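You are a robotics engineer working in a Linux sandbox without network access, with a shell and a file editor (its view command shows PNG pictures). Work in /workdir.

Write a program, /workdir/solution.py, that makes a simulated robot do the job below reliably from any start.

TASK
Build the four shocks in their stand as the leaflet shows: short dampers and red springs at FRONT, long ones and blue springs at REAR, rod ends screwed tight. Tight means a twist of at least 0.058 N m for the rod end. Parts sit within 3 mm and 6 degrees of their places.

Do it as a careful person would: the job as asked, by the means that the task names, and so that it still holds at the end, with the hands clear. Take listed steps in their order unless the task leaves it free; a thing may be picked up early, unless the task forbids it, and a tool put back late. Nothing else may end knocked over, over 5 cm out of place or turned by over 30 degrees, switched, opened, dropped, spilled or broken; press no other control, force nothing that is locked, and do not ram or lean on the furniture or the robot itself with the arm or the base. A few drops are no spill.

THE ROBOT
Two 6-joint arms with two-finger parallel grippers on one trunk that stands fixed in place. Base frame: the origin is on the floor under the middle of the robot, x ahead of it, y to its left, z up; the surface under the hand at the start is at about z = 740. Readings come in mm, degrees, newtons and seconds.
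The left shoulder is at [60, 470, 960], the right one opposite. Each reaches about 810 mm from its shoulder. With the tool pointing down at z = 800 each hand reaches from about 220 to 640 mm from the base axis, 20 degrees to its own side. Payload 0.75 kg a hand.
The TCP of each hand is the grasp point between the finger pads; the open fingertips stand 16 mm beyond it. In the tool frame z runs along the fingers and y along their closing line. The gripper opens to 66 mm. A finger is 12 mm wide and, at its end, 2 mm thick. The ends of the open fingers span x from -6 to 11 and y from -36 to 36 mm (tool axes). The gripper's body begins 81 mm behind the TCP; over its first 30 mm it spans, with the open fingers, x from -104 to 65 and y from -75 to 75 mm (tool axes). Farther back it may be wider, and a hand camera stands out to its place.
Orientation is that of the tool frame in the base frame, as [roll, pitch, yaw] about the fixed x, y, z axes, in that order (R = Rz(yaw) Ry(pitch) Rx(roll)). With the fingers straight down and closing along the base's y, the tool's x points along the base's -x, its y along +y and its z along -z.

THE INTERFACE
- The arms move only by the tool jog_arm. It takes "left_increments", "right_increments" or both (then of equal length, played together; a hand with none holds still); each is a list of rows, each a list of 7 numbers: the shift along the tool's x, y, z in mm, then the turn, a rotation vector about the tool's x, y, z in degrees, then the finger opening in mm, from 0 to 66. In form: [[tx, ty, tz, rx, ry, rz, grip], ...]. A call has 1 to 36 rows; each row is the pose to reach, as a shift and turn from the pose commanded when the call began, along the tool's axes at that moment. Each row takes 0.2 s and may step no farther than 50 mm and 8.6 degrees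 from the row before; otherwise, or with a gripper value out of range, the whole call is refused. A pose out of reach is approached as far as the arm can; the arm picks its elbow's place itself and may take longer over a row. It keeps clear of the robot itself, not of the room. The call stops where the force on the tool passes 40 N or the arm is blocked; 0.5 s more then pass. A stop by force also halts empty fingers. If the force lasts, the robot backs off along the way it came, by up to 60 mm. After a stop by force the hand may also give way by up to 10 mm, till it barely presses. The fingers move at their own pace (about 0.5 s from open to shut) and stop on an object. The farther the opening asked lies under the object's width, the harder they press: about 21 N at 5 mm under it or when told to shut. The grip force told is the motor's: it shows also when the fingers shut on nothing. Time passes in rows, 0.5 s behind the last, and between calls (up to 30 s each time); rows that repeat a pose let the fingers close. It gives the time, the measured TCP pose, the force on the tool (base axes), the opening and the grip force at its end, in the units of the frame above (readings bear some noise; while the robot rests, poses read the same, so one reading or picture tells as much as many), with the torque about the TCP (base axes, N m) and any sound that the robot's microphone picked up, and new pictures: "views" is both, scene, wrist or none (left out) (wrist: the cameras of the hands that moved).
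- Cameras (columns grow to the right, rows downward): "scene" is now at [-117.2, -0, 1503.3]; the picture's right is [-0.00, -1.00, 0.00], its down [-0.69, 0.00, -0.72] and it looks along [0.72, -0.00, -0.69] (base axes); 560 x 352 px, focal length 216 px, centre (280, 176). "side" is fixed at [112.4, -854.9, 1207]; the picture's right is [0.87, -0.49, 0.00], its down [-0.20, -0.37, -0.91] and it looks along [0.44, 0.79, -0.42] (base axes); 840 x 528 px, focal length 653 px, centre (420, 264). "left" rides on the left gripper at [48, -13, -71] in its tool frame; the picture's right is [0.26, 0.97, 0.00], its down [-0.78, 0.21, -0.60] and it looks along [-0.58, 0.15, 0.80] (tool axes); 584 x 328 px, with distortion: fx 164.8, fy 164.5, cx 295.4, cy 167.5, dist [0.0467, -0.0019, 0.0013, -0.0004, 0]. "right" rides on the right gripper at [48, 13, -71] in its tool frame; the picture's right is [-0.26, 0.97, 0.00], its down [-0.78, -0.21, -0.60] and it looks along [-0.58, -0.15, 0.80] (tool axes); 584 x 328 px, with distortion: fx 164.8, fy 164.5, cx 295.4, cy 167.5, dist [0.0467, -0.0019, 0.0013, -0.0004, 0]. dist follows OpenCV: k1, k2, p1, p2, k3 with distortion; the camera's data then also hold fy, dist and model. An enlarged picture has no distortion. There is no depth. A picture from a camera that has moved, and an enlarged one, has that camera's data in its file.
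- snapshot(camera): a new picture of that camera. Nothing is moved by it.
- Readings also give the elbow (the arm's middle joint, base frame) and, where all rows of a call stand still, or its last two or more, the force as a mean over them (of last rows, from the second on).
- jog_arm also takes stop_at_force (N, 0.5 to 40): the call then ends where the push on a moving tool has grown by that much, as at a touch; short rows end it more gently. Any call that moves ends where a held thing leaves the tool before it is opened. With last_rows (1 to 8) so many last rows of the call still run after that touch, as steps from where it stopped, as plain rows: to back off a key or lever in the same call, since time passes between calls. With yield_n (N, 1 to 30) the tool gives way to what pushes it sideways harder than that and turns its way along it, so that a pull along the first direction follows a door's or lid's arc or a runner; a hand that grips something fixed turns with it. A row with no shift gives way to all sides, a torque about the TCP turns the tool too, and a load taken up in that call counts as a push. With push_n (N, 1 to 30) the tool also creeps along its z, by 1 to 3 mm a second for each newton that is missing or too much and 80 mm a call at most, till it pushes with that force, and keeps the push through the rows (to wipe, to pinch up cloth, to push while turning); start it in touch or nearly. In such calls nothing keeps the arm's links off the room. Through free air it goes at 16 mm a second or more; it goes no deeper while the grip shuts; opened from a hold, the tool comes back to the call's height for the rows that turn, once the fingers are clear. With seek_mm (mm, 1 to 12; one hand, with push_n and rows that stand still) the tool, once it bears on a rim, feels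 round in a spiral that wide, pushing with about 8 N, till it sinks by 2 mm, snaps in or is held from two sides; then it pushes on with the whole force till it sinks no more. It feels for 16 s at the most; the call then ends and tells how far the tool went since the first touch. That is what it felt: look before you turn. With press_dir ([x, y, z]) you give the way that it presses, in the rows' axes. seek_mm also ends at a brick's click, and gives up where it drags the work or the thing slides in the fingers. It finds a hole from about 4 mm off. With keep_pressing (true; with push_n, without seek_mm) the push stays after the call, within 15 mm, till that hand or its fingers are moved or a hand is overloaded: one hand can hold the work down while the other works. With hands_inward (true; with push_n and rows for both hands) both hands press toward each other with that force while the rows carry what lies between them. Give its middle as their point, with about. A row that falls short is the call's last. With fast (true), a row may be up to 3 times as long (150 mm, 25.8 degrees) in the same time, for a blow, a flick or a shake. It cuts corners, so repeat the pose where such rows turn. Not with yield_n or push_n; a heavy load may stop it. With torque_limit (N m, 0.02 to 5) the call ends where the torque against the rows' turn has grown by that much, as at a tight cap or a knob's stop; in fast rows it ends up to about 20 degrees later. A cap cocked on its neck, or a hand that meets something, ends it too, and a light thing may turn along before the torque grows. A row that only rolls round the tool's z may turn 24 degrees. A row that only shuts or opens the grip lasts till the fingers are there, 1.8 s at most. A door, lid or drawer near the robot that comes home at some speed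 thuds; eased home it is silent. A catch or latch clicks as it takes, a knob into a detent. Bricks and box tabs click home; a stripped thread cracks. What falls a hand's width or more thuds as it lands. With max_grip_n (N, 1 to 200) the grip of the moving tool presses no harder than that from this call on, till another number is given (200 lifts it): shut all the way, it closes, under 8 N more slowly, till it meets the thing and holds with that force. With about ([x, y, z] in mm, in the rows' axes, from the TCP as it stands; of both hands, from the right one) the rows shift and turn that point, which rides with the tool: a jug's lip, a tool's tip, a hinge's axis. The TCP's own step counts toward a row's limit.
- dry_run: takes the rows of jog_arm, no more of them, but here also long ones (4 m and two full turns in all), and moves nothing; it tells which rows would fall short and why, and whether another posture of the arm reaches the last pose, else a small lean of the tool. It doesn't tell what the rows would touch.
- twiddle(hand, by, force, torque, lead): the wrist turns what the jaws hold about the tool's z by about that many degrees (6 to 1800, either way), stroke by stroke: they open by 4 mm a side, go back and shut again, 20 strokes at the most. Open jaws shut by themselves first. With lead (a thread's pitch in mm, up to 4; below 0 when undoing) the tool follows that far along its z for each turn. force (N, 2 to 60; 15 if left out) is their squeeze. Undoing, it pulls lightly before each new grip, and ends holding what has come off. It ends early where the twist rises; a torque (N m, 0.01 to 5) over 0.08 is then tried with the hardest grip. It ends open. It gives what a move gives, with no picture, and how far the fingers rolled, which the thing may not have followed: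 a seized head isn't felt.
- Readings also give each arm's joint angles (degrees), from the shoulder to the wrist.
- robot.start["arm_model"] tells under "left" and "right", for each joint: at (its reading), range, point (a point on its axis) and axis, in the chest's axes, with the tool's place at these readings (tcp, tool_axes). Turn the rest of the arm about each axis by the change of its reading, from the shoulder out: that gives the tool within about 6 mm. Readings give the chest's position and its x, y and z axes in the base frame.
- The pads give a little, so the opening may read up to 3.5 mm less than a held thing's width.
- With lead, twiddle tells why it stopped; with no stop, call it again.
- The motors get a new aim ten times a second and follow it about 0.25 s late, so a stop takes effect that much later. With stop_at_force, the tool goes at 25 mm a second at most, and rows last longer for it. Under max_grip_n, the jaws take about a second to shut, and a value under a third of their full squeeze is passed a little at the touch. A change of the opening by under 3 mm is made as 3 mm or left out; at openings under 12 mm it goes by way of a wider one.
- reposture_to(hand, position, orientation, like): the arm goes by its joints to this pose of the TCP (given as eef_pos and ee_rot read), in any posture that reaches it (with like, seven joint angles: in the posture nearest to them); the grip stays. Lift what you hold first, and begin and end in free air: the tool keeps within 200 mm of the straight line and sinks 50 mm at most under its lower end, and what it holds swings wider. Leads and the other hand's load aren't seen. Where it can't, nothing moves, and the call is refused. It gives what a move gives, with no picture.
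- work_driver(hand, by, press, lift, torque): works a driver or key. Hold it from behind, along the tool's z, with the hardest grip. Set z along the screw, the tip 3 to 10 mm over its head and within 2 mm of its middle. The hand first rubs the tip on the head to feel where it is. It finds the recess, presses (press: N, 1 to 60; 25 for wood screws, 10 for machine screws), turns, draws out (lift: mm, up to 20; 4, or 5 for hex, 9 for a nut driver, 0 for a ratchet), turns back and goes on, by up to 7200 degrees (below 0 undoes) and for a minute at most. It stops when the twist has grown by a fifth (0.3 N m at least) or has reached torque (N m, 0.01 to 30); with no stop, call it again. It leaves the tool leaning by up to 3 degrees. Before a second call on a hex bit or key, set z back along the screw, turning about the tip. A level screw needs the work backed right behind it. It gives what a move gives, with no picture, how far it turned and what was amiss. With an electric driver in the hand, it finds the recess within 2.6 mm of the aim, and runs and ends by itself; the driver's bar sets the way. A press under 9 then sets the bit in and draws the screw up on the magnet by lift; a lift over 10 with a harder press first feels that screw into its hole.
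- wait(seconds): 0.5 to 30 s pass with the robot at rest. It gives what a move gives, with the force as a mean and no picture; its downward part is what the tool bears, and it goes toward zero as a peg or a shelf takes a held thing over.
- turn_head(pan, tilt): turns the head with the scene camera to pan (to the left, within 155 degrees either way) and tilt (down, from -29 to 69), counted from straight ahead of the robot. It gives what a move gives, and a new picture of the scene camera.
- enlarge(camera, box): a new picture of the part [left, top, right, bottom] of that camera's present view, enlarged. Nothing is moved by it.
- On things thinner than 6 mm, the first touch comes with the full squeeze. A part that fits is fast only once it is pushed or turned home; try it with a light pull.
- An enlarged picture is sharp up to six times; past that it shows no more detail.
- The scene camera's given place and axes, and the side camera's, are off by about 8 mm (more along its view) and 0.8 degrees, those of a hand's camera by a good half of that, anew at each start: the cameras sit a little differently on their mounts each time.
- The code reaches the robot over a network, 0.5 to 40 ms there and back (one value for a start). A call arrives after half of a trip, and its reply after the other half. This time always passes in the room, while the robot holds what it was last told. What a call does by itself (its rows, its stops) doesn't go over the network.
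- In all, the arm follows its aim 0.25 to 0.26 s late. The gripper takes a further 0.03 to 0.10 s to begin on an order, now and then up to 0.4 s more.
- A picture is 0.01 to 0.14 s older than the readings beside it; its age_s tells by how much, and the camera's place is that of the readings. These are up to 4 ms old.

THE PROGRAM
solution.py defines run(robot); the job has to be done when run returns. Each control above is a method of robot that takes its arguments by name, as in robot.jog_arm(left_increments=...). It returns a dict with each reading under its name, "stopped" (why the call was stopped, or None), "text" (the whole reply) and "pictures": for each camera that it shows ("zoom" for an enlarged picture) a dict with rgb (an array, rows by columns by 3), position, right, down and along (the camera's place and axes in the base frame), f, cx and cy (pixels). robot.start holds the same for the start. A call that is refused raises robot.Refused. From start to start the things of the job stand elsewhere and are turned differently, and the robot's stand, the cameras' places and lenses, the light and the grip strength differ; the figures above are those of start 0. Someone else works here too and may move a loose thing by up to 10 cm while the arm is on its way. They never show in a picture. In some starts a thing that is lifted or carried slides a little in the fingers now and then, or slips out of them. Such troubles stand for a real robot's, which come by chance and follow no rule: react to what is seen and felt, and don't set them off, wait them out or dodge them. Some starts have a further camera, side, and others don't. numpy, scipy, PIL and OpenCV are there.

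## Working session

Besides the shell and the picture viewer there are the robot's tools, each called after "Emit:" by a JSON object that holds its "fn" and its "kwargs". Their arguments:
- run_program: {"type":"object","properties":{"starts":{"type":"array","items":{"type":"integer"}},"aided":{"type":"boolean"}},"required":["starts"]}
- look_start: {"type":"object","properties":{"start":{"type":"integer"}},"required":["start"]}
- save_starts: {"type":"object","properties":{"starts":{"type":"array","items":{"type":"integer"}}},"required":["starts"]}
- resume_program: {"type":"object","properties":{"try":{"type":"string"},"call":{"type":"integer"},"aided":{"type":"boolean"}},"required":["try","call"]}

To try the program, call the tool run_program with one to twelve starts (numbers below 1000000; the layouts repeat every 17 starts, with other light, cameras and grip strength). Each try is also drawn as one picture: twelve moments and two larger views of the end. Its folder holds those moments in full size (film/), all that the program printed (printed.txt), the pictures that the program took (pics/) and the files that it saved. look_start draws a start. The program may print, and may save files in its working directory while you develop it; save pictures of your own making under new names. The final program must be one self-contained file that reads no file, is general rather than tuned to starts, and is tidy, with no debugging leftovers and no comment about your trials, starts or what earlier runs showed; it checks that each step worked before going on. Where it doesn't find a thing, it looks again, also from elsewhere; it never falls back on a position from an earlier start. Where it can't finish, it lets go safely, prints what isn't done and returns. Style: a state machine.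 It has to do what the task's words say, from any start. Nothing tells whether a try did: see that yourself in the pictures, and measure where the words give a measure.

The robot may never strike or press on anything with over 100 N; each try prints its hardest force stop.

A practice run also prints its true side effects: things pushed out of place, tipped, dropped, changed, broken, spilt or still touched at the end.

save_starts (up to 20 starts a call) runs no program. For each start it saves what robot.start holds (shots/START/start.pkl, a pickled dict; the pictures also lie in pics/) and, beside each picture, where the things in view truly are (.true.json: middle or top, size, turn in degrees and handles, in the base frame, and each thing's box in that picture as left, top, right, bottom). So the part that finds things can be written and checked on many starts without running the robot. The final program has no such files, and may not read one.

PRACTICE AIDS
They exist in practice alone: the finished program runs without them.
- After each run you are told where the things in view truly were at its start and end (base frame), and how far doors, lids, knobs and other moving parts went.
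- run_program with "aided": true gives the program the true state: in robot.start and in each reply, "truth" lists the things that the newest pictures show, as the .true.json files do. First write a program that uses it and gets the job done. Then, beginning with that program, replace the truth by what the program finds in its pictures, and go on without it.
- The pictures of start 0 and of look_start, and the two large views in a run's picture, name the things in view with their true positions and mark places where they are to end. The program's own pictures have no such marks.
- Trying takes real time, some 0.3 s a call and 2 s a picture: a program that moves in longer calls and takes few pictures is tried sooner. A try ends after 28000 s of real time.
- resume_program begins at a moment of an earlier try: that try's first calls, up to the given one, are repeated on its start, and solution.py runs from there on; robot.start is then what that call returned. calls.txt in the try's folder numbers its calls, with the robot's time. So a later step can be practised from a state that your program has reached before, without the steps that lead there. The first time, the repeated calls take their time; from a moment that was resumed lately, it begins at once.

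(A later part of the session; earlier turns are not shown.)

```bash
cd /workdir && cat src/e_bench.py src/f_plan.py
```

```text
# ---------------------------------------------------------------- what stands where

CELL = 2.5
CELLS = stack(np.arange(190, 860, CELL)[:, None], np.arange(-660, 660, CELL), 0)


def chart(views, points, picture):
    """What picture(view) shows at these points in each view; nan where they are hidden."""
    layers = []
    for view in views:
        uv = view.project(points)
        layers.append(np.where(view.inside(uv) & (sample(view.blocked, uv) < 0.5), sample(picture(view), uv), np.nan))
    return np.array(layers)


def shown(views, height, colour):
    """The cells over which some view shows that colour."""
    return (chart(views, CELLS + height * Z, lambda view: view.colour(colour)) > 0.5).any(0)


def morph(mask, operation, radius):
    size = 2 * int(radius / CELL) + 1
    disc = cv2.getStructuringElement(cv2.MORPH_ELLIPSE, (size, size))
    return cv2.morphologyEx(np.pad(mask, size).astype(np.uint8), operation, disc)[size:-size, size:-size] > 0


def blobs(mask, least_area, cells=CELLS):
    """The cells of each connected patch of at least that many square mm."""
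    count, labels, stats, _ = cv2.connectedComponentsWithStats(mask.astype(np.uint8))
    return [cells[labels == k] for k in range(1, count) if stats[k, cv2.CC_STAT_AREA] * CELL ** 2 >= least_area]


class Bench:
    """The stand with the parts mounted in each slot, the loose parts, and what else is in the way."""

    def __init__(self):
        self.stand = self.table = None
        self.boards, self.leaflet, self.loose = {}, [], []
        self.shocks = [[] for _ in SLOT_PLACES]
        self.tight = [False] * len(SLOT_PLACES)

    def slot(self, index):
        p, R = self.stand
        return p + SLOT_PLACES[index] * R[:, 1]

    def mounted(self):
        return [part for shock in self.shocks for part in shock]

    def due(self, index, kind, long=None):
        """A part of that kind at its final place in that slot."""
        long = index >= 2 if long is None else long
        height = {"damper": 0, "spring": 34, "cup": 88, "rod end": 101.8}[kind] + 16 * long * (kind in KINDS[2:])
        return Part(kind, long, self.slot(index) + (height - TAB) * Z, self.stand[1])

    def wanting(self, part):
        """The slots that still lack a part of that sort."""
        return [index for index, shock in enumerate(self.shocks)
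                if len(shock) <= KINDS.index(part.kind) and str(self.due(index, part.kind)) == str(part)]

    def parked(self, index):
        """The loose damper that waits in that slot, if any."""
        return next((part for part in self.loose if part.kind == "damper" and norm((part.p - self.slot(index))[:2]) < 6), None)

    def stand_slabs(self):
        if self.stand is None:
            return []
        p, R = self.stand
        return [Slab(p, atan2(R[1, 0], R[0, 0]), (23, half), top) for half, top in ((121, STAND_TOP), (143, 8))]

    def obstacles(self, *left_out, more=()):
        parts = [part for part in self.loose + self.mounted() if part not in left_out] + list(more)
        boards = list(self.boards.values())
        posts = [post for part in parts for post in part.posts()] + [peg for board in boards for peg in board.pegs()]
        return Obstacles(posts, self.stand_slabs() + boards + self.leaflet)

    def missing(self):
        """One part of each sort that is short, and how many are."""
        names = [str(part) for part in self.loose + self.mounted()]
        sorts = [(Part(kind, long), 2) for kind in KINDS[:2] for long in (False, True)] + [(Part(kind), 4) for kind in KINDS[2:]]
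        return [(part, count - names.count(str(part))) for part, count in sorts if names.count(str(part)) < count]

    def find_stand(self, views):
        found = []
        for cells in blobs(shown(views, STAND_TOP, "red"), 400):
            shifts, p = spread(8, 2.0), cells.mean(0) + [0, -56, STAND_TOP]
            for R in rot_z(np.array([0.0, -4, 4])):
                scores = sum(match(views, shape, p, R, shifts) for shape in STAND) / len(STAND)
                found.append((scores.max(), p + shifts[scores.argmax()], R))
        score, p, R = max(found, key=lambda item: item[0], default=(0, None, None))
        if score > 0.5:
            self.stand = fit(views, STAND, p, R, [3, 3, 0.2, 0.02, 0.02, 3])[:2]

    def find_table(self, views):
        """Finds the leaflet, by the straight foot of the patch in which no view shows mat, and the mat's extent."""
        mat = shown(views, 0, "mat")
        behind = (CELLS[..., 0] > self.stand[0][0] + 40) & (np.abs(CELLS[..., 1]) < 520)
        self.leaflet, hidden = [], morph(~morph(mat, cv2.MORPH_OPEN, 4) & behind, cv2.MORPH_OPEN, 45)
        for cells in sorted(blobs(hidden, 20000), key=len)[-1:]:
            yaws = np.arange(-30.0, 31.0)
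            depth = cells @ heading(yaws).T
            depth -= depth.min(0)
            best = (depth < 6).sum(0).argmax()
            u, v, _ = (cells[depth[:, best] < 40] @ rot_z(yaws[best])).T
            middle = rot_z(yaws[best]) @ [u.min() + 90, (v.min() + v.max()) / 2, 0]
            self.leaflet = [Slab(middle, yaws[best], (92, 218 + abs(np.ptp(v) / 2 - 214)), 300, 0.3)]
        table = morph(morph(morph(mat, cv2.MORPH_OPEN, 8), cv2.MORPH_CLOSE, 70), cv2.MORPH_ERODE, 15)
        self.table = table & ~hidden & ~np.any([slab.aside(CELLS) < 3 for slab in self.stand_slabs()], 0)

    def find_boards(self, views):
        """Finds the dampers' rack and the rod ends' peg board."""
        wood = shown(views, 1, "wood") & shown(views, BOARD_TOP - 1, "wood") & self.table
        wood &= ~shown(views, 0, "mat") & ~shown(views, BOARD_TOP - 1, "mat")
        for cells in blobs(morph(morph(wood, cv2.MORPH_OPEN, 3), cv2.MORPH_CLOSE, 16), 4000):
            middle, size, yaw = cv2.minAreaRect(cells[:, :2].astype(np.float32))
            yaw, size = (yaw, size) if size[0] < size[1] else (yaw + 90, size[::-1])
            top = RACK_TOP if size[0] + size[1] > 235 else BOARD_TOP
            if size[1] > 155:
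                self.boards[top] = Slab(np.r_[middle, 0], wrap(yaw, 180), np.array(size) / 2 + 1, top)

    def floor(self, points):
        """The height of the mat or board under these points."""
        return np.max([0 * points[..., 0]] + [top * (board.aside(points) < 0) for top, board in self.boards.items()], 0)

    def gone(self, views):
        """The parts through whose place a view shows the bare mat or a board."""
        def bare(view, part):
            ground = np.maximum(view.colour("mat"), view.colour("wood"))
            heights = part.middle + part.height * np.linspace(-0.15, 0.15 + 0.25 * (part.kind == "rod end"), 5)
            points = np.array([part.at(h) + spread(3.1, 1.5, view.R.T[:2]) for h in heights])
            seen = [chart([view], points, lambda _: picture) for picture in (ground, evidence(view, part.shape, part.p))]
            return part.radius * view.scale(part.p) > 3 and seen[0].mean() > 0.75 and seen[1].mean() < 0.05

        return [part for part in self.loose + self.mounted() if any(bare(view, part) for view in views)]

    def forget(self, parts):
        self.loose = [part for part in self.loose if part not in parts]
        for index, shock in enumerate(self.shocks):
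            while any(part in parts for part in shock):
                shock.pop()
                self.tight[index] = False

    def proposals(self, views, sort):
        """Resting poses in which a part of that sort would explain a patch of its colour, each with its score."""
        blurred = {id(view): cv2.blur(view.colour(sort.shape.colour), (5, 5)) for view in views}
        floor = self.floor(CELLS)
        for order, (height, attitudes) in enumerate(sort.rests()):
            points = CELLS + (floor + height)[..., None] * Z
            layers = chart(views, points, lambda view: blurred[id(view)])
            agreed = ((layers > 0.3).sum(0) > (layers <= 0.3).sum(0)) & self.table
            if sort.kind == "damper" and order == 0:
                rack = self.boards.get(RACK_TOP)
                agreed &= rack is not None and (floor == RACK_TOP) & (np.abs((CELLS - rack.middle) @ heading(rack.yaw)) < 12)
            for cells in blobs(morph(agreed, cv2.MORPH_CLOSE, 3), 12 if sort.height < 30 else 150, points):
                middle = cells.mean(0)
                poses = [(middle - sort.middle * R[:, 2], R) for R in attitudes]
                score, p, R = search(views, sort.shape, poses[::2], cells[::len(cells) // 150 + 1] - middle)
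                if score > 0.3:
                    poses = [(p + sort.middle * (R - other)[:, 2], other) for other in attitudes if norm(rotvec(other @ R.T)) < 20]
                    score, p, R = search(views, sort.shape, poses, spread(2.6, 1.2))
                    yield score - 0.03 * (order > 0), sort.moved(p, R)

    def refine(self, views, part, reach=2.0):
        """Fits a resting part to the views, a rod end in each way that it may rest; returns the share that fits."""
        middle, poses = part.at(part.middle), [part]
        if part.kind == "rod end":
            ground = np.r_[middle[:2], self.floor(middle)]
            rests = part.rests()[:1] if part.upright() else part.rests()[1:]
            poses = [part.resting(ground + height * Z, R) for height, attitudes in rests
                     for R in (attitudes[::3] if part.upright() else [max(attitudes, key=lambda R: R[:, 2] @ part.R[:, 2])])]
        turn = 0.1 if part.upright() and part.kind != "rod end" else 25
        fits = [fit(views, [part.shape], pose.p, pose.R, [reach, reach, 0.5, 0.05, 0.05, turn], pose.at(part.middle)) for pose in poses]
        part.p, part.R, share = max(fits, key=lambda item: item[2])
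        return share

    def find_parts(self, views, least):
        """Adds the loose parts, not yet accounted for, that match these views at least that well."""
        outlines = [slab.corners() for slab in self.stand_slabs()]
        views = [view.masked(outlines + [piece for part in self.loose + self.mounted() for piece in part.hull()], 1.5) for view in views]
        low = [view.masked([slab.corners() for slab in self.leaflet]) for view in views]
        found = [item for sort, _ in self.missing() for item in self.proposals(low if sort.height < 30 else views, sort)]
        for score, part in sorted(found, key=lambda item: -item[0] - 0.1 * (item[1].kind == "damper")):
            wanted = any(str(sort) == str(part) for sort, _ in self.missing())
            apart = all(part.distance(other) > -6 for other in self.loose)
            if wanted and apart and score > least and match(views, part.shape, part.p, part.R)[0] > least - 0.08:
                self.refine(views, part)
                if part.kind == "damper" and part.upright():
                    part.R = rot_z(self.boards[RACK_TOP].yaw)
                self.loose.append(part)
                views = [view.masked(part.hull(), 0.5) for view in views]
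# ---------------------------------------------------------------- planning

TILTS = np.arange(-150.0, 151.0, 5.0)     # of the fingers against a part's axis
SPINS = np.arange(-180.0, 180.0, 7.5)     # of the fingers round it
STROKE = 90.0
SPOTS = stack(np.array([290.0, 355.0, 420.0])[:, None], np.arange(-280.0, 281.0, 70.0), 0).reshape(-1, 3)
NEVER = 1000.0

# One pick and place: the tool's attitude in the part's frame, the part as it is to end, its slot if any,
# and whether the grasp is a mere pinch that lets the part turn in the fingers.
Hop = namedtuple("Hop", "cost arm part grasp goal slot pinch", defaults=[NEVER] + [None] * 5 + [False])
PINCH_WAIST, PINCH_OPENING = 12.5, 34


def pads_at(point, R, floor=0.0):
    """The TCP that puts the pads at the point, or higher where the fingertips would touch the floor."""
    dip = 5 * np.abs(R[..., 2, 2]) + 5.3 * np.abs(R[..., 2, 0])
    return point + np.maximum(floor + 0.8 + dip - point[2], 0)[..., None] * Z - R @ PAD


def posture_cost(arm, p, R):
    """Grows as the arm nears a joint limit, full stretch or a straight wrist."""
    q = arm.joints(p, R)
    room = stack(arm.margin(q) / 10, (q[..., 2] - 12) / 24, (q[..., 4] - 12) / 18).min(-1)
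    return np.where(room > 0.15, 10 * np.clip(1 - room, 0, 1) ** 2, NEVER) + np.abs(q[..., 3]) / 90 + np.abs(q[..., 5]) / 120


def access_cost(arm, obstacles, p, R, gap, floor, leeway=0.0):
    """Cost of coming straight down to each pose from over the obstacles and working there with that opening."""
    cost = posture_cost(arm, p, R)
    for lift in np.linspace(0, max(obstacles.ceiling() - floor, 20), 4)[1:]:
        fit = cost < NEVER
        cost[fit] = np.maximum(cost[fit], posture_cost(arm, p[fit] + lift * Z, R[fit]))
    fit, hand, floor = cost < NEVER, gripper_points(gap), min(floor, STAND_TOP)
    if fit.any():
        points = hand @ R[fit].mT + p[fit][:, None]
        room = np.minimum(obstacles.clearance(points, floor) + leeway, (points[..., 2] + np.where(hand[:, 2] > -10, 7, -1) - floor).min(1))
        cost[fit] += np.where(room > 1.0, 14 * np.clip(1 - room / 8, 0, 1) ** 2, NEVER)
    return cost


def grasps(part):
    """The tool's attitudes in the part's frame, by tilt and spin; a rod end is held by its rim or by its faces."""
    return attitude(SPINS[::12] if part.kind == "rod end" else SPINS, TILTS[:, None])


def alike(part, cost):
    """For each grasp, the least cost among the grasps that hold the part in the same way."""
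    if part.round:
        return np.broadcast_to(cost.min(-1, keepdims=True), cost.shape)
    return np.minimum(cost, np.roll(cost, cost.shape[-1] // 2, -1))


def hold_costs(arm, obstacles, part, attitudes=None):
    """Cost, by attitude and grasp, of working on the part where it is; the attitudes turn it round its waist."""
    tools = (part.R[None] if attitudes is None else attitudes)[:, None, None] @ grasps(part)
    usable = (np.abs(tools[..., 2, 1]) < 0.1) & (tools[..., 2, 2] < -0.3)
    cost = np.full(usable.shape, NEVER)
    if usable.any():
        _, first, index = np.unique(np.round(tools[usable].reshape(-1, 9) @ np.sqrt(np.arange(2, 11)) ** 3, 5), True, True)
        R, floor = tools[usable][first], part.floor()
        cost[usable] = access_cost(arm, obstacles, pads_at(part.at(part.waist), R, floor), R, part.opening, floor)[index]
    return cost


def slot_costs(arm, obstacles, part):
    """Attitudes of a part at its place in the stand, and the cost of each grasp; a rod end needs room for a stroke."""
    attitudes = rot_z(SPINS) if part.kind == "rod end" else part.R[None]
    cost = hold_costs(arm, obstacles, part, attitudes)
    if part.kind == "rod end":
        sweep = np.array([np.roll(cost, k, 0) for k in range(int(STROKE / 7.5) + 1)])
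        cost = 0.7 * sweep.max(0) + 0.3 * sweep.mean(0) + NEVER * (sweep.max(0) >= NEVER) + [0, 25, 0, 25]
    if part.kind == "damper":
        cost = np.max([np.roll(cost, k, -1) for k in (-1, 0, 1)], 0)
    backward = np.where((TILTS < -20) & (part.kind == "damper"), 25, NEVER)
    steep = np.where(part.kind == "rod end", 15 * (TILTS > 50), 0)
    return attitudes, cost + np.where(TILTS < 15, backward, ((TILTS - 32) / 14) ** 2 + steep)[:, None]


class Planner:
    """Chooses the next pick and place, by way of free slots or of the mat where one grasp does not do."""

    def __init__(self, arms, bench, failed):
        self.arms, self.bench, self.failed, self.memo = arms, bench, failed, {}

    def remembered(self, function, part, *arguments):
        key = function.__name__, part if part.kind == "damper" else str(part), arguments
        if key not in self.memo:
            self.memo[key] = function(part, *arguments)
        return self.memo[key]

    def surroundings(self, part, later):
        """The obstacles without that part; if later, with the shocks as they will stand when it is due."""
        kinds = KINDS[:KINDS.index(part.kind)] if later else []
        return self.bench.obstacles(part, more=[self.bench.due(index, kind) for index in range(4) for kind in kinds])

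    def shunned(self, part, tools):
        """Extra cost of the tool's attitudes that are like those of failed tries on the same spot."""
        tried = [R for point, R in self.failed if norm(point - part.at(part.middle)) < 15]
        return sum((12 * np.exp((np.sum(tools * R, (-1, -2)) - 3) / 0.15) for R in tried), np.zeros(tools.shape[:-2]))

    def slot_options(self, part, index):
        """The poses of the part in that slot, and the cost by arm, pose and grasp."""
        goal = self.bench.due(index, part.kind, part.long if part.kind == "damper" else None)
        tables = [slot_costs(arm, self.surroundings(part, True), goal) for arm in self.arms]
        return [(goal, R, index) for R in tables[0][0]], np.array([cost for _, cost in tables])

    def free_spots(self):
        obstacles = self.bench.obstacles()
        return [spot for spot in SPOTS if obstacles.clearance(np.r_[ring(36, 5), ring(18, 5)] + spot) > 10]

    def stations(self, part, upright):
        """Places where the part may wait, like slot_options."""
        bench = self.bench
        if part.kind == "damper":
            free = [index for index in range(4) if not bench.shocks[index] and not bench.parked(index)]
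            return [self.remembered(self.slot_options, part, index) for index in free]
        obstacles, options = self.surroundings(Part(part.kind, part.long), True), []
        for spot in self.free_spots():
            for height, attitudes in part.rests()[:1 if upright else None]:
                goal = part.resting(spot + height * Z, attitudes[0])
                goal.p[:2] += (spot - goal.at(part.waist))[:2]
                costs = np.array([hold_costs(arm, obstacles, goal, attitudes) for arm in self.arms])
                options.append(([(goal, R, None) for R in attitudes], costs))
        return options

    def route(self, part, fetch=False, later=False):
        """The first hop of the part's cheapest way into the stand; if fetch, a hop to a place where it can wait."""
        bench, hop_cost = self.bench, 25 if part.kind == "damper" else 12
        options = [self.remembered(self.slot_options, part, index) for index in bench.wanting(part) if bench.parked(index) in (None, part)]
        if not options:
            return Hop()
        faces = np.array([0, 3, 0, 3]) if part.kind == "rod end" else 0
        start = np.array([hold_costs(arm, self.surroundings(part, later), part)[0] for arm in self.arms])
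        start += faces + self.shunned(part, part.R @ grasps(part))
        places, costs = sum((item[0] for item in options), []), np.concatenate([item[1] for item in options], 1)
        onward = alike(part, costs.min(1))
        options = self.remembered(self.stations, part, part.upright()) if fetch or (start + onward).min() > hop_cost + 3 else []
        costs = costs + NEVER * fetch
        if options:
            waiting = np.concatenate([item[1] for item in options], 1)
            for _ in range(3):
                via = waiting + ((waiting + faces + onward[:, None]).min((0, 2, 3)) + hop_cost)[:, None, None]
                onward = np.minimum(onward, alike(part, via.min(1)))
            places, costs = places + sum((item[0] for item in options), []), np.concatenate([costs, via], 1)
        total = start + alike(part, costs.min(1))
        side, tilt, spin = np.unravel_index(total.argmin(), total.shape)
        choice = np.where(alike(part, np.arange(total.shape[-1]) != spin), np.inf, costs[side, :, tilt])
        place, turned = np.unravel_index(choice.argmin(), choice.shape)
        (goal, R, slot), held = places[place], grasps(part)[tilt]
        goal = goal.resting(goal.at(part.waist), R @ held[turned] @ held[spin].T, part.waist)
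        return Hop(total.min(), self.arms[side], part, held[spin], goal, slot)

    def pinch(self, part, leeway):
        """A hop that brings a lying rod end out into the open, gripped any way round; leeway shrinks the obstacles."""
        tools, floor, best = attitude(SPINS, TILTS[np.abs(TILTS - 5) < 48, None]), part.floor(), Hop()
        obstacles, spots = self.bench.obstacles(part), self.free_spots()
        crosswise = np.abs(tools[..., 1] @ part.R[:, 2])
        awkward = 10 * crosswise * np.sqrt(1 - crosswise ** 2) + 2 * crosswise + self.shunned(part, tools)
        for arm in self.arms:
            point = part.at(PINCH_WAIST)
            start = access_cost(arm, obstacles, pads_at(point, tools, floor), tools, PINCH_OPENING, floor, leeway) + awkward
            for spot in sorted(spots, key=lambda spot: norm(spot - [355, -arm.mirror * 170, 0]))[:3]:
                there = spot + (point[2] - floor) * Z
                end = access_cost(arm, obstacles, pads_at(there, tools), tools, PINCH_OPENING, 0)
                total = start + end.min(1, keepdims=True)
                lean, spin = np.unravel_index(total.argmin(), total.shape)
                if total.min() < best.cost:
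                    grasp = part.R.T @ tools[lean, spin]
                    goal = part.resting(there, tools[lean, end[lean].argmin()] @ grasp.T, PINCH_WAIST)
                    best = Hop(total.min(), arm, part, grasp, goal, None, True)
        return best

    def way_out(self, part, fetch=False):
        """The part's route, or a pinch where the route of a lying rod end is poor."""
        hop = self.route(part, fetch)
        if part.kind == "rod end" and not part.upright() and hop.cost > 42:
            pinches = [self.pinch(part, leeway) for leeway in (0, 3)]
            hop = min(hop, *(pinch._replace(cost=pinch.cost + extra) for pinch, extra in zip(pinches, (42, 70))), key=lambda hop: hop.cost)
        return hop

    def next_hop(self, kind):
        """The next hop towards mounting a part of that kind, or None."""
        bench = self.bench
        spare = [part for part in bench.loose if part.kind != "damper"]
        if kind == "damper":
            for part in spare:
                if bench.stand_slabs()[0].aside(part.p) < 170 and part.p[0] > bench.stand[0][0] - 50:
                    later = self.route(part, later=True).cost
                    hop = self.way_out(part, fetch=True) if later > 15 else Hop()
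                    if hop.cost < min(later - 3, NEVER):
                        return hop
        due = [part for part in bench.loose if part.kind == kind]
        if kind == "damper":
            due = [part for part in due if part.long] or due
        hop = min((self.way_out(part) for part in due), key=lambda hop: hop.cost, default=Hop())
        if hop.cost < NEVER:
            return hop
        goals = due + [bench.due(index, kind) for part in due for index in bench.wanting(part)]
        distances = {part: min((part.distance(goal) for goal in goals if goal is not part), default=np.inf) for part in spare}
        hops = (self.way_out(part, fetch=True) for part in sorted(spare, key=distances.get) if distances[part] < 110)
        return next((hop for hop in hops if hop.cost < NEVER), None)
```

```bash
cd /workdir && cat dev/hooks.py exp/lib.py sh.py; cat runs/034_start0/notes.txt | cut -c1-220
```

```text
import pickle,time,os,sys,traceback,zlib
np.set_printoptions(precision=1,suppress=True,linewidth=200)
NOTES=[]; PICS={}; TRACE=[]; STROKES=[]; DEV={}
def _f(x):
    if isinstance(x,(float,np.floating)): return '%.2f'%x if abs(x)<1 else '%.1f'%x
    if isinstance(x,np.ndarray): return '('+','.join('%.1f'%v for v in x.ravel())+')'
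    return str(x)
def note(*a):
    NOTES.append(' '.join(map(_f,a))); open('notes.txt','a').write(NOTES[-1]+'\n')
def trace(x): TRACE.append(x)
def traced():
    t=[x for x in TRACE if x[2]<2.5][:1]+TRACE[-1:]; n=len(TRACE); TRACE.clear(); return '%d:'%n+''.join(map(_f,t))
def roll(A): return np.array(A.reply[A.side+'_wrist_torque'])@A.forward(A.q)[1][:,2]
def stroked(A,start,now,error,gap,stopped): STROKES.append('%.0f>%.0f e%.1f g%.1f/%.1f t%.2f%s'%(start,now,error,gap,A.gap,roll(A),' STOP '+str(stopped)[:12] if stopped else ''))
def strokes():
    t='\n   '+' | '.join(STROKES); STROKES.clear(); return t
def dump(v):
    return dict(v.__dict__,rgb=cv2.imencode('.jpg',np.clip(v.rgb,0,255).astype(np.uint8),[1,96,cv2.IMWRITE_JPEG_SAMPLING_FACTOR,cv2.IMWRITE_JPEG_SAMPLING_FACTOR_444])[1],blocked=cv2.imencode('.png',(v.blocked>.5).astype(np.uint8))[1],maps={})
def keep(name,v,shape=None,p=None,R=None):
    PICS['%d h%d %s'%(len(PICS),DEV['job'].hops,name)]=(dump(v),None if shape is None else outline(v,shape,p,R)[0]@R.T+p,(p,R))
def shot(job,views):
    for v in views: keep('pano',v)
    note('  parts',' '.join('%s%s(%d,%d,%d)'%(short(p),'' if p.upright() else '_',*p.at(p.height/2)) for p in job.bench.loose))
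def short(p):
    c={'damper':'d','spring':'s','cup':'c','rod end':'e'}[p.kind]; return c.upper() if p.long else c
def describe(h):
    f=lambda R:'%d/%d'%(round(azimuth(R)),round(atan2(-R[2,0],-R[2,2])))
    return '%s%s(%d,%d) %s %s>%s%s c%.0f @%d'%(short(h.part),'' if h.part.upright() else '_',*h.part.at(h.part.waist)[:2],h.arm.side[0].upper()+'P'*h.pinch,f(h.part.R@h.grasp),f(h.goal.R@h.grasp),'#%d'%h.slot if h.slot is not None else '(%d,%d)'%tuple(h.goal.at(h.goal.waist)[:2])+'_'*(not h.goal.upright()),h.cost,DEV['robot'].n)
class Count:
    def __init__(s,robot,n=0): s.r=robot; s.n=n; s.start=robot.start; s.Refused=robot.Refused
    def __getattr__(s,k):
        f=getattr(s.__dict__['r'],k)
        def g(**a):
            s.n+=1; return f(**a)
        return g
def checkpoint(job):
    robot=DEV['robot']
    class Pk(pickle.Pickler):
        def persistent_id(s,o): return 'robot' if o is robot else o.__name__ if isinstance(o,type) and globals().get(o.__name__) is o and o.__module__==Count.__module__ else None
    for A in job.arms: A.reply={k:v for k,v in A.reply.items() if k!='pictures'}
    with open('ck%d.pkl'%(job.hops+1),'wb') as f: Pk(f).dump((robot.n,job))
def restore(path,robot):
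    class Up(pickle.Unpickler):
        def persistent_load(s,k): return robot if k=='robot' else globals()[k]
    robot.n,obj=Up(open(path,'rb')).load(); return obj
RESUME=None; UNTIL=999
_choose=Job.choose
def _ch(self):
    if self.hops>=UNTIL: checkpoint(self); return self.finish
    return _choose(self)
_ch.__name__='choose'; Job.choose=_ch
def run(robot):
    robot=DEV['robot']=Count(robot); t=time.time()
    try:
        job=DEV['job']=restore(RESUME,robot) if RESUME else Job(robot)
        job.run(job.choose if RESUME else job.calibrate)
    except Exception: note('CRASH',traceback.format_exc()[-700:])
    finally:
        pickle.dump((PICS,[]),open('log.pkl','wb'))
        print('hops',DEV['job'].hops,'calls',robot.n,'%.0f s cpu %.0f'%(time.time()-t,time.process_time()),[n[8:90] for n in NOTES if n.startswith('TROUBLE')][:6],[n for n in NOTES if n.startswith('CRASH')])
import glob,json,sys,pickle,os
import numpy as np
from PIL import Image
np.set_printoptions(precision=2,suppress=True,linewidth=200)
exec(''.join(open(f).read() for f in sorted(glob.glob('/workdir/src/*.py'))))
exec(open('/workdir/dev/hooks.py').read().replace("open('notes.txt','a').write(NOTES[-1]+'\\n')",'print(NOTES[-1])').replace('precision=1','precision=2'))
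def loadpic(f):
    p=json.load(open(f[:-4]+'.json')); p['rgb']=np.array(Image.open(f).convert('RGB')); return p
def save(ims,fn='/workdir/v/a.png',cols=2):
    ims=[np.clip(i if i.ndim==3 else np.dstack([i]*3),0,255).astype(np.uint8) for i in ims]
    h=max(i.shape[0] for i in ims); w=max(i.shape[1] for i in ims); M=np.zeros((h*((len(ims)+cols-1)//cols),w*cols,3),np.uint8)
    for k,i in enumerate(ims): M[k//cols*h:k//cols*h+i.shape[0],k%cols*w:k%cols*w+i.shape[1]]=i
    Image.fromarray(M).save(fn)
def undump(d):
    if d['rgb'].ndim==1: d=dict(d,rgb=cv2.imdecode(d['rgb'],1),blocked=cv2.imdecode(d['blocked'],0))
    v=View.__new__(View); v.__dict__.update(d); v.rgb=v.rgb.astype(np.float32); v.maps={}
    v.blocked=d['blocked'].astype(np.float32) if 'blocked' in d else 0*v.rgb[...,0]
    if 'mat' not in d: v.mat=np.array([125,152,122.])
    return v
def label(im,t):
    im=np.clip(im,0,255).astype(np.uint8).copy(); cv2.putText(im,t,(3,14),0,0.45,(255,255,0),1); return im
def rectify(v,foot,axis,w,z0,z1,s=12,gain=1.0):
    side=unit(np.cross(foot+axis*(z0+z1)/2-v.p,axis)); us=np.arange(-w,w,1/s); zs=np.arange(z1,z0,-1/s)
    I=np.clip(255*(np.clip(sample(v.rgb,v.project(foot+us[None,:,None]*side+zs[:,None,None]*axis)),0,255)/255)**gain,0,255).astype(np.uint8).copy()
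    for z in range(int(z0)+1,int(z1)):
        r=int((z1-z)*s); cv2.line(I,(0,r),(16 if z%5==0 else 7,r),(255,255,0))
        if z%5==0: cv2.putText(I,str(z),(18,r+4),0,.4,(255,255,0)); I[r,45::6]=(255,0,0)
    for u in range(-int(w),int(w)):
        c=int((u+w)*s); cv2.line(I,(c,0),(c,16 if u%5==0 else 7),(255,255,0))
        if u%5==0: I[::6,c]=(255,0,0)
    return I
def topview(v,c,hx,hy,z,s=4,step=10):
    xs=np.arange(c[0]+hx,c[0]-hx,-1/s); ys=np.arange(c[1]+hy,c[1]-hy,-1/s)
    I=np.clip(sample(v.rgb,v.project(stack(xs[:,None],ys[None],z))),0,255).astype(np.uint8).copy()
    for x in range(int(c[0]-hx)//step*step+step,int(c[0]+hx),step): r=int((c[0]+hx-x)*s); I[r,30::5]=(255,255,0); cv2.putText(I,str(x),(0,r+4),0,.35,(255,255,0))
    for y in range(int(c[1]-hy)//step*step+step,int(c[1]+hy),step): r=int((c[1]+hy-y)*s); I[14::5,r]=(255,255,0); cv2.putText(I,str(y),(r-10,10),0,.3,(255,255,0))
    return I
def overlay(v,shape,p,R,t='',flip=True):
    I=np.clip(v.rgb+v.blocked[...,None]*[0,0,50],0,255).astype(np.uint8).copy(); pts,n=outline(v,shape,p,R)
    for u in v.project(pts@R.T+p): cv2.circle(I,tuple(np.clip(u*16,-1e6,1e6).astype(int).tolist()),10,(255,0,255),-1,cv2.LINE_AA,4)
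    return label(I[::-1,::-1] if flip else I,t)
def show(run,sel=None,cols=4,sc=0.7,fn='/workdir/v/a.png',gain=1.0):
    PICS=pickle.load(open(glob.glob('/workdir/runs/%s*/log.pkl'%run)[0],'rb'))[0]; ims=[]
    for i,(k,(d,pts,*_)) in enumerate(PICS.items()):
        if sel is not None and not any(s==i or isinstance(s,str) and s.replace('_',' ') in k+' ' for s in sel): continue
        v=undump(d); I=np.clip(255*(v.rgb/255)**gain+v.blocked[...,None]*[0,0,30],0,255).astype(np.uint8).copy()
        if pts is not None:
            for u in v.project(pts): cv2.circle(I,tuple(np.clip(u*16,-1e6,1e6).astype(int).tolist()),12,(255,0,255),-1,cv2.LINE_AA,4)
        ims.append(label(cv2.resize(I[::-1,::-1] if I.shape[1]==584 else I,None,fx=sc,fy=sc,interpolation=cv2.INTER_AREA),k))
    save(ims,fn,cols)
class FakeRobot:
    def __init__(s,n=0): s.start=pickle.load(open('/workdir/shots/%d/start.pkl'%n,'rb')); s.Refused=Exception
def table(c,tilts,lo=-90,hi=90):
    m=(SPINS>=lo)&(SPINS<=hi); print('   ',' '.join('%3d'%x for x in SPINS[m]))
    for t,r in zip(tilts,c): print('%3d'%t,' '.join('  .' if x>=NEVER else '%3d'%x for x in r[m]))
def pano(n,ks=(0,)):
    o=pickle.load(open(sorted(glob.glob('/workdir/runs/*_start%d/pano.pkl'%n))[-1],'rb')); return [undump(o[s,k]) for k in ks for s in('left','right')],o['cal']
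def cmap(v):
    C=dict(black=(255,0,255),white=(255,255,255),red=(255,0,0),blue=(0,80,255),wood=(200,150,0),mat=(0,70,0))
    return sum(v.colour(k)[...,None]*np.array(c) for k,c in C.items())
def things(n): return json.load(open('/workdir/shots/%d/pics/000_scene.true.json'%(n%17)))['things']
def compare(B,n):
    out=[]; left=list(B.loose)
    for t in things(n):
        c=np.array(t['centre'])-[0,0,740]; nm=t['name'].replace('spring cup','cup'); cand=[p for p in left if str(p)==nm]
        p=min(cand,key=lambda p:norm(p.at(p.height/2)-c),default=None)
        if p is None or norm(p.at(p.height/2)-c)>15: out.append('MISSING %s %s'%(nm,c)); continue
        left.remove(p); tilt=angle(p.R[:,2],Z); e=p.at(p.height/2)-c
        if abs(e[2])>2.5 or abs(tilt-t['tilt'])>6.5 or norm(e)>9: out.append('%s %s err %s tilt %.0f/%d'%(nm,c,e.round(),tilt,t['tilt']))
        elif nm=='rod end' and tilt<10 and abs(wrap(atan2(p.R[1,0],p.R[0,0])-t['yaw']-90,180))>12: out.append('yaw %s %.0f'%(c,wrap(atan2(p.R[1,0],p.R[0,0])-t['yaw']-90,180)))
    return out+['EXTRA %s %s'%(p,p.p.round()) for p in left]
def wides(n):
    o=pickle.load(open(sorted(glob.glob('/workdir/runs/*_start%d/pano.pkl'%n))[-1],'rb')); return [undump(o[s,k,'w']) for k in (0,1,2) for s in('left','right')]
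import sys
exec(open('/workdir/exp/lib.py').read())
a=sys.argv[1:]; kw=dict(x.split('=') for x in a if '=' in x); a=[x for x in a if '=' not in x]
sel=[]
for x in a[1:]:
    if x[0].isdigit(): r=[int(t) for t in x.split('-')]; sel+=list(range(r[0],r[-1]+1))
    else: sel.append(x)
show(a[0],sel or None,int(kw.get('c',4)),float(kw.get('s',.7)),gain=float(kw.get('g',1)))
calibrated 10 (0.7,0.0,-0.1,-2.0,-0.5,-2.1) (-1.5,1.6,1.6)
calibrated 10 (0.2,-0.0,-0.1,-0.6,-0.0,-3.4) (-2.4,1.2,0.4)
gone []
gone []
survey 4 []
  parts D(595,143,68) d(596,191,60) D(596,239,68) c(553,-74,6) c(446,-56,6) e_(579,-476,4) s(484,224,28) d(596,286,61) s(359,242,28) c(481,-480,6) S(400,163,37) e(553,-372,26) e(545,-288,26) e(549,-330,26) S(509,155,37) 
HOP 1 c(553,-74) R 0/20>53/20(420,0) c20 @114
sight 0.65 0.72 (-0.3,-0.1,0.0) (-0.0,-0.0,-0.0)
grip 1.1 23.4
carried 23.4
watch -37.5 200.0 7.8
gauge 0.51 0.87 (0.9,0.9,-0.5) (0.5,-0.5,0.0)
depth 1.1 15:(0.7,-0.2,1.8)(0.6,-0.7,-1.1)
check 0.94 0.99 (0.7,-0.4,-0.7) (-0.4,-1.2,0.0)
HOP 2 D(595,143) L -60/45>-60/45#2 c7 @163
sight 0.90 0.82 (0.1,-1.2,-0.1) (0.0,0.0,-0.0)
grip 14.1 0.00
TROUBLE pick the fingers did not close on the long damper
gone []
survey 2 []
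  parts d(596,191,60) D(596,239,68) c(446,-56,6) e_(579,-476,4) s(484,224,28) d(596,286,61) s(359,242,28) c(481,-480,6) S(400,163,37) e(553,-372,26) e(545,-288,26) e(549,-330,26) S(509,155,37) c(305,-264,6) c(420,0,7) D(
HOP 3 D(596,239) L -60/45>-60/45#2 c8 @212
sight 0.86 0.83 (0.3,-1.3,-0.0) (-0.0,0.0,-0.0)
grip 12.5 0.00
TROUBLE pick the fingers did not close on the long damper
gone []
survey 2 []
  parts d(596,191,60) c(446,-56,6) e_(579,-476,4) s(484,224,28) d(596,286,61) s(359,242,28) c(481,-480,6) S(400,163,37) e(553,-372,26) e(545,-288,26) e(549,-330,26) S(509,155,37) c(305,-264,6) c(420,0,7) D(595,143,68) D(
HOP 4 D(599,238) L -82/55>-82/55#2 c14 @260
sight 0.00 0.32 (-0.5,-8.7,-0.1) (-0.0,-0.0,-0.0)
TROUBLE pick the long damper is not where it was
gone []
gone []
survey 4 []
  parts d(597,190,60) D(595,143,68) c(446,-56,6) c(420,0,6) e_(579,-476,4) s(359,242,28) s(484,224,28) c(481,-480,6) d(597,285,61) S(400,163,36) D(599,237,69) e(553,-372,26) e(545,-288,26) e(549,-330,26) c(305,-264,6) S(
HOP 5 D(595,143) L -61/45>-60/45#2 c18 @336
sight 0.92 0.82 (0.1,-1.0,-0.1) (-0.0,0.0,0.0)
grip 13.5 0.00
TROUBLE pick the fingers did not close on the long damper
gone []
survey 2 []
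  parts d(597,190,60) c(446,-56,6) c(420,0,6) e_(579,-476,4) s(359,242,28) s(484,224,28) c(481,-480,6) d(597,285,61) S(400,163,36) D(599,237,69) e(553,-372,26) e(545,-288,26) e(549,-330,26) c(305,-264,6) S(509,154,37) D(
HOP 6 D(599,237) L -54/40>-52/40#2 c20 @385
sight 0.87 0.77 (1.2,-0.2,-0.3) (-0.0,0.0,-0.0)
grip 10.0 0.00
TROUBLE pick the fingers did not close on the long damper
gone []
gone []
gone []
survey 6 [('long damper', 1)]
  parts d(597,190,60) c(446,-56,6) c(420,0,6) e_(579,-476,4) s(359,242,28) s(484,224,28) c(481,-480,6) d(597,285,61) S(400,163,36) e(553,-372,26) e(545,-288,26) e(549,-330,26) c(305,-264,6) S(509,154,37) D(595,142,68)
HOP 7 D(595,142) L -75/50>-75/50#2 c29 @504
sight 0.93 0.84 (0.2,-1.2,-0.1) (0.0,0.0,-0.0)
grip 0.70 18.2
carried 18.2
watch 15.0 200.0 7.8
 guide 0.96 (-0.2,0.1,0.0)
 guide 0.97 (-0.1,-0.1,0.1)
gauge 0.90 0.94 (-0.5,0.4,1.1) (-0.3,0.1,5.2)
depth 13.9 24:(-2.8,-1.7,1.4)(1.5,-1.7,-13.9)
check 0.78 0.95 (0.8,0.1,-0.9) (-0.2,0.9,-0.0)
gone []
gone []
gone []
survey 6 []
  parts d(597,190,60) c(446,-56,6) c(420,0,6) e_(579,-476,4) s(359,242,28) s(484,224,28) c(481,-480,6) d(597,285,61) S(400,163,36) e(553,-372,26) e(545,-288,26) e(549,-330,26) c(305,-264,6) S(509,154,37) D_(394,311,10)
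```

```bash
cd /workdir && for s in 1 3 9; do echo == $s; cut -c1-150 runs/034_start$s/notes.txt | grep -v "^  parts\|^gone\|guide"; done; ls runs/034_start0 runs/034_start0/film; python3 sh.py 034_start0 h2_sight h3_sight h4_sight h5_sight h6_sight h7_sight c=3 s=.8
```

```text
== 1
calibrated 10 (0.1,0.3,0.1,-0.3,-0.1,-2.3) (0.1,0.5,0.1)
calibrated 9 (0.9,0.4,-0.2,-2.6,0.2,1.8) (1.0,1.9,-0.2)
survey 2 []
HOP 1 e_(509,-218) RP -52/0>45/0(351,-214)_ c77 @79
sight 0.98 0.86 (-0.2,0.0,-0.3) (-0.0,-0.0,-0.6)
grip 0.84 12.6
carried 12.6
laid 1.5
survey 2 []
HOP 2 D(593,244) L -55/25>-52/25#2 c1 @138
sight 0.81 0.86 (0.6,0.1,-0.4) (0.0,-0.0,0.0)
grip 3.2 18.2
carried 18.2
watch 37.5 200.0 8.1
gauge 0.75 0.95 (-0.9,1.0,0.3) (-0.0,0.8,6.0)
depth 14.7 41:(-1.5,-1.1,2.0)(8.2,-1.1,-14.7)
check 0.88 0.78 (-0.4,-0.1,-0.2) (-0.1,0.5,-0.0)
HOP 3 D(597,340) L -93/55>-90/55#3 c14 @200
sight 0.34 0.81 (-0.1,0.8,-0.1) (-0.0,0.0,-0.0)
TROUBLE pick the long damper is not where it was
survey 2 []
HOP 4 D(597,340) L -62/35>-60/35#3 c15 @240
sight 0.91 0.71 (0.5,-0.6,-0.3) (-0.0,0.0,0.0)
grip 7.8 18.2
carried 18.2
watch 30.0 200.0 7.8
gauge 0.93 0.93 (-3.8,-0.8,0.1) (-1.3,3.3,6.7)
gauge 0.95 0.97 (0.0,0.1,-0.0) (0.1,0.1,-2.5)
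depth 14.7 20:(-0.5,0.4,1.4)(1.5,-0.1,-14.7)
check 0.86 0.82 (0.0,0.0,-0.1) (0.0,0.2,0.0)
HOP 5 d(595,293) L -25/25>-22/25#0 c1 @298
sight 0.69 0.69 (0.2,-0.1,-0.2) (0.0,0.0,-0.0)
grip 0.58 18.1
carried 18.1
watch 67.5 200.0 7.3
gauge 0.38 0.96 (0.3,1.0,0.2) (-0.4,-0.2,-8.4)
gauge 0.51 0.91 (0.1,0.3,-0.3) (0.8,0.1,-0.6)
depth 15.7 23:(0.7,0.1,1.5)(1.6,1.2,-15.7)
check 0.90 0.83 (0.3,-0.7,-0.3) (-0.5,0.6,0.0)
HOP 6 d(599,388) L -10/25>-7/25#1 c1 @358
sight 0.81 0.79 (0.1,1.1,-0.2) (-0.0,0.0,0.0)
grip 0.66 17.9
carried 17.9
watch 67.5 260.0 10.6
gauge 0.40 0.92 (0.2,0.9,-0.3) (0.4,-0.7,-2.3)
depth 15.1 21:(-0.9,0.8,1.9)(1.0,0.6,-15.1)
check 0.88 0.75 (-0.2,-0.6,-0.4) (-0.4,1.4,-0.0)
HOP 7 S(425,287) L -120/30>-45/30#2 c1 @410
sight 0.98 0.99 (-0.2,0.3,-0.5) (-0.0,0.0,-0.0)
grip 0.70 23.5
carried 23.5
watch 30.0 260.0 10.8
gauge 0.88 0.84 (-0.3,1.4,1.2) (-0.4,-1.1,0.0)
depth 50.3 22:(-0.7,-0.6,1.0)(1.6,0.5,-23.2)
check 0.84 0.84 (-0.2,-0.2,-1.7) (0.6,-0.8,0.0)
== 3
calibrated 10 (-0.1,-0.1,-0.1,0.4,1.5,-4.9) (4.6,0.3,1.6)
calibrated 10 (-0.8,-0.0,0.2,2.5,-1.4,-1.7) (-2.7,-1.2,1.9)
survey 6 [('cup', 1)]
HOP 1 e_(602,-201) RP 158/-15>60/-15(287,-145)_ c81 @148
sight 0.88 0.99 (0.1,-0.1,-0.5) (0.0,-0.0,2.0)
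grip 3.1 12.5
carried 12.5
laid 1.3
survey 6 [('cup', 1)]
HOP 2 D(603,199) L -61/45>-60/45#2 c8 @280
sight 0.97 0.92 (1.0,-0.5,-0.3) (0.0,-0.0,-0.0)
grip 13.2 0.00
TROUBLE pick the fingers did not close on the long damper
survey 6 [('cup', 1)]
HOP 3 D(605,295) L -61/45>-60/45#2 c8 @398
sight 0.92 0.76 (0.5,-0.6,-0.2) (-0.0,0.0,-0.0)
grip 13.1 0.00
TROUBLE pick the fingers did not close on the long damper
survey 6 [('cup', 1)]
HOP 4 D(609,295) L -46/40>-45/40#2 c16 @516
sight 0.92 0.86 (0.5,-1.2,-0.2) (0.0,-0.0,-0.0)
grip 10.9 0.00
TROUBLE pick the fingers did not close on the long damper
survey 6 [('long damper', 1), ('cup', 1)]
HOP 5 D(605,199) L -16/70>-15/70#2 c15 @634
sight 0.00 0.23 (3.1,-14.0,0.2) (0.0,0.0,-0.0)
TROUBLE pick the long damper is not where it was
survey 6 [('cup', 1)]
HOP 6 e_(626,-300) RP -142/-10>45/-10(358,-205)_ c80 @744
sight 0.99 0.95 (-0.5,-0.0,-0.2) (-0.0,-0.0,-1.0)
grip 1.8 10.1
carried 10.1
laid 1.2
survey 6 [('cup', 1)]
HOP 7 D(605,200) L -38/40>-37/40#2 c17 @877
sight 0.93 0.84 (1.0,-0.6,-0.5) (0.0,-0.0,-0.0)
grip 0.89 18.1
carried 18.1
watch 60.0 200.0 7.8
gauge 0.69 0.98 (-1.0,-0.2,-1.4) (0.1,-0.2,18.4)
gauge 0.67 0.99 (0.1,-0.2,-0.4) (-0.4,-0.4,-1.5)
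depth 15.0 41:(1.0,-0.1,2.4)(0.4,-0.2,-15.0)
check 0.94 0.91 (0.2,-0.4,-0.2) (-0.1,-0.0,-0.0)
survey 6 [('cup', 1)]
== 9
calibrated 10 (-2.2,-0.0,0.4,7.0,-1.5,-0.8) (-3.8,-5.6,0.0)
calibrated 10 (1.4,0.4,-0.3,-3.5,3.0,-0.2) (9.5,1.3,0.5)
survey 6 []
HOP 1 e_(573,-90) RP 23/25>82/25(414,-139)_ c46 @148
sight 0.95 0.95 (0.6,-0.4,-0.6) (-36.6,82.7,-6.5)
HOP 2 c(611,-15) R 52/50>-172/50(290,-140) c40 @152
sight 0.80 0.85 (-0.5,-0.9,0.1) (0.0,-0.0,0.0)
grip 0.57 23.4
carried 23.4
watch -90.0 200.0 7.9
gauge 0.46 0.35 (0.7,-0.2,0.5) (0.1,-10.6,0.1)
gauge 0.46 0.53 (-0.4,-0.4,0.4) (-0.1,3.3,-0.0)
depth -0.94 16:(1.1,0.2,2.1)(0.3,0.9,0.9)
check 0.73 0.92 (-0.3,2.0,-0.4) (-2.1,0.0,-0.0)
HOP 3 e_(574,-90) RP -165/-25>45/-25(294,-214)_ c47 @208
sight 0.86 0.91 (-0.3,0.4,-0.1) (0.0,0.0,0.2)
grip 2.2 24.1
carried 24.1
laid -0.14
survey 4 []
HOP 4 D(570,259) L -61/25>-53/25#2 c1 @312
sight 0.83 0.86 (0.9,0.3,-0.5) (0.0,-0.0,-0.0)
grip 2.9 18.1
carried 18.1
watch 37.5 200.0 7.7
gauge 0.60 0.98 (-0.7,-0.5,0.6) (-0.3,0.6,9.7)
gauge 0.61 0.95 (-0.2,0.2,-0.0) (-0.1,-0.0,8.1)
depth 14.4 41:(-0.1,-0.4,2.2)(5.3,-4.2,-14.4)
check 0.85 0.82 (-0.4,-0.3,-0.1) (0.1,0.2,-0.0)
HOP 5 D(583,354) L -91/40>-83/40#3 c11 @377
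sight 0.92 0.86 (0.8,-0.4,-0.2) (-0.0,-0.0,0.0)
grip 1.7 18.1
carried 18.1
watch 7.5 200.0 7.9
gauge 0.79 0.89 (1.0,0.4,0.9) (-0.1,-0.8,-2.0)
depth 14.6 25:(-0.0,0.3,-0.1)(3.7,-2.3,-14.6)
check 0.89 0.81 (-0.5,-0.0,-0.1) (0.1,0.1,0.0)
HOP 6 d(577,306) L -53/25>-45/25#1 c1 @436
sight 0.79 0.78 (0.2,0.1,-0.3) (0.0,0.0,-0.0)
grip 0.74 18.1
carried 18.1
watch 45.0 200.0 7.3
gauge 0.43 0.92 (0.5,-0.1,1.3) (-0.1,-0.4,-9.6)
gauge 0.34 0.90 (-0.1,-0.1,0.1) (-0.1,-0.0,-1.2)
depth 14.1 21:(-2.0,-0.1,0.1)(2.0,-0.4,-14.1)
check 0.91 0.80 (-1.0,-0.3,-0.0) (-0.3,1.2,0.0)
HOP 7 d(590,401) L -38/25>-30/25#0 c2 @494
sight 0.77 0.77 (0.6,0.8,-0.3) (0.0,0.0,0.0)
grip 0.38 17.9
carried 17.9
watch 60.0 200.0 6.9
gauge 0.50 0.93 (-0.5,-0.5,0.4) (-0.7,0.2,-3.2)
depth 14.6 22:(0.4,0.1,2.3)(2.1,-0.4,-14.6)
check 0.91 0.75 (-0.3,-0.5,-0.4) (-0.1,0.9,-0.0)
runs/034_start0:
calls.txt
ck1.pkl
ck2.pkl
ck3.pkl
ck4.pkl
ck5.pkl
ck6.pkl
ck7.pkl
ck8.pkl
film
film.png
log.pkl
notes.txt
pics
printed.txt
solution.py

runs/034_start0/film:
00_0s.png
01_28s.png
02_51s.png
03_76s.png
04_108s.png
05_143s.png
06_168s.png
07_214s.png
08_271s.png
09_339s.png
10_399s.png
11_493s.png
```

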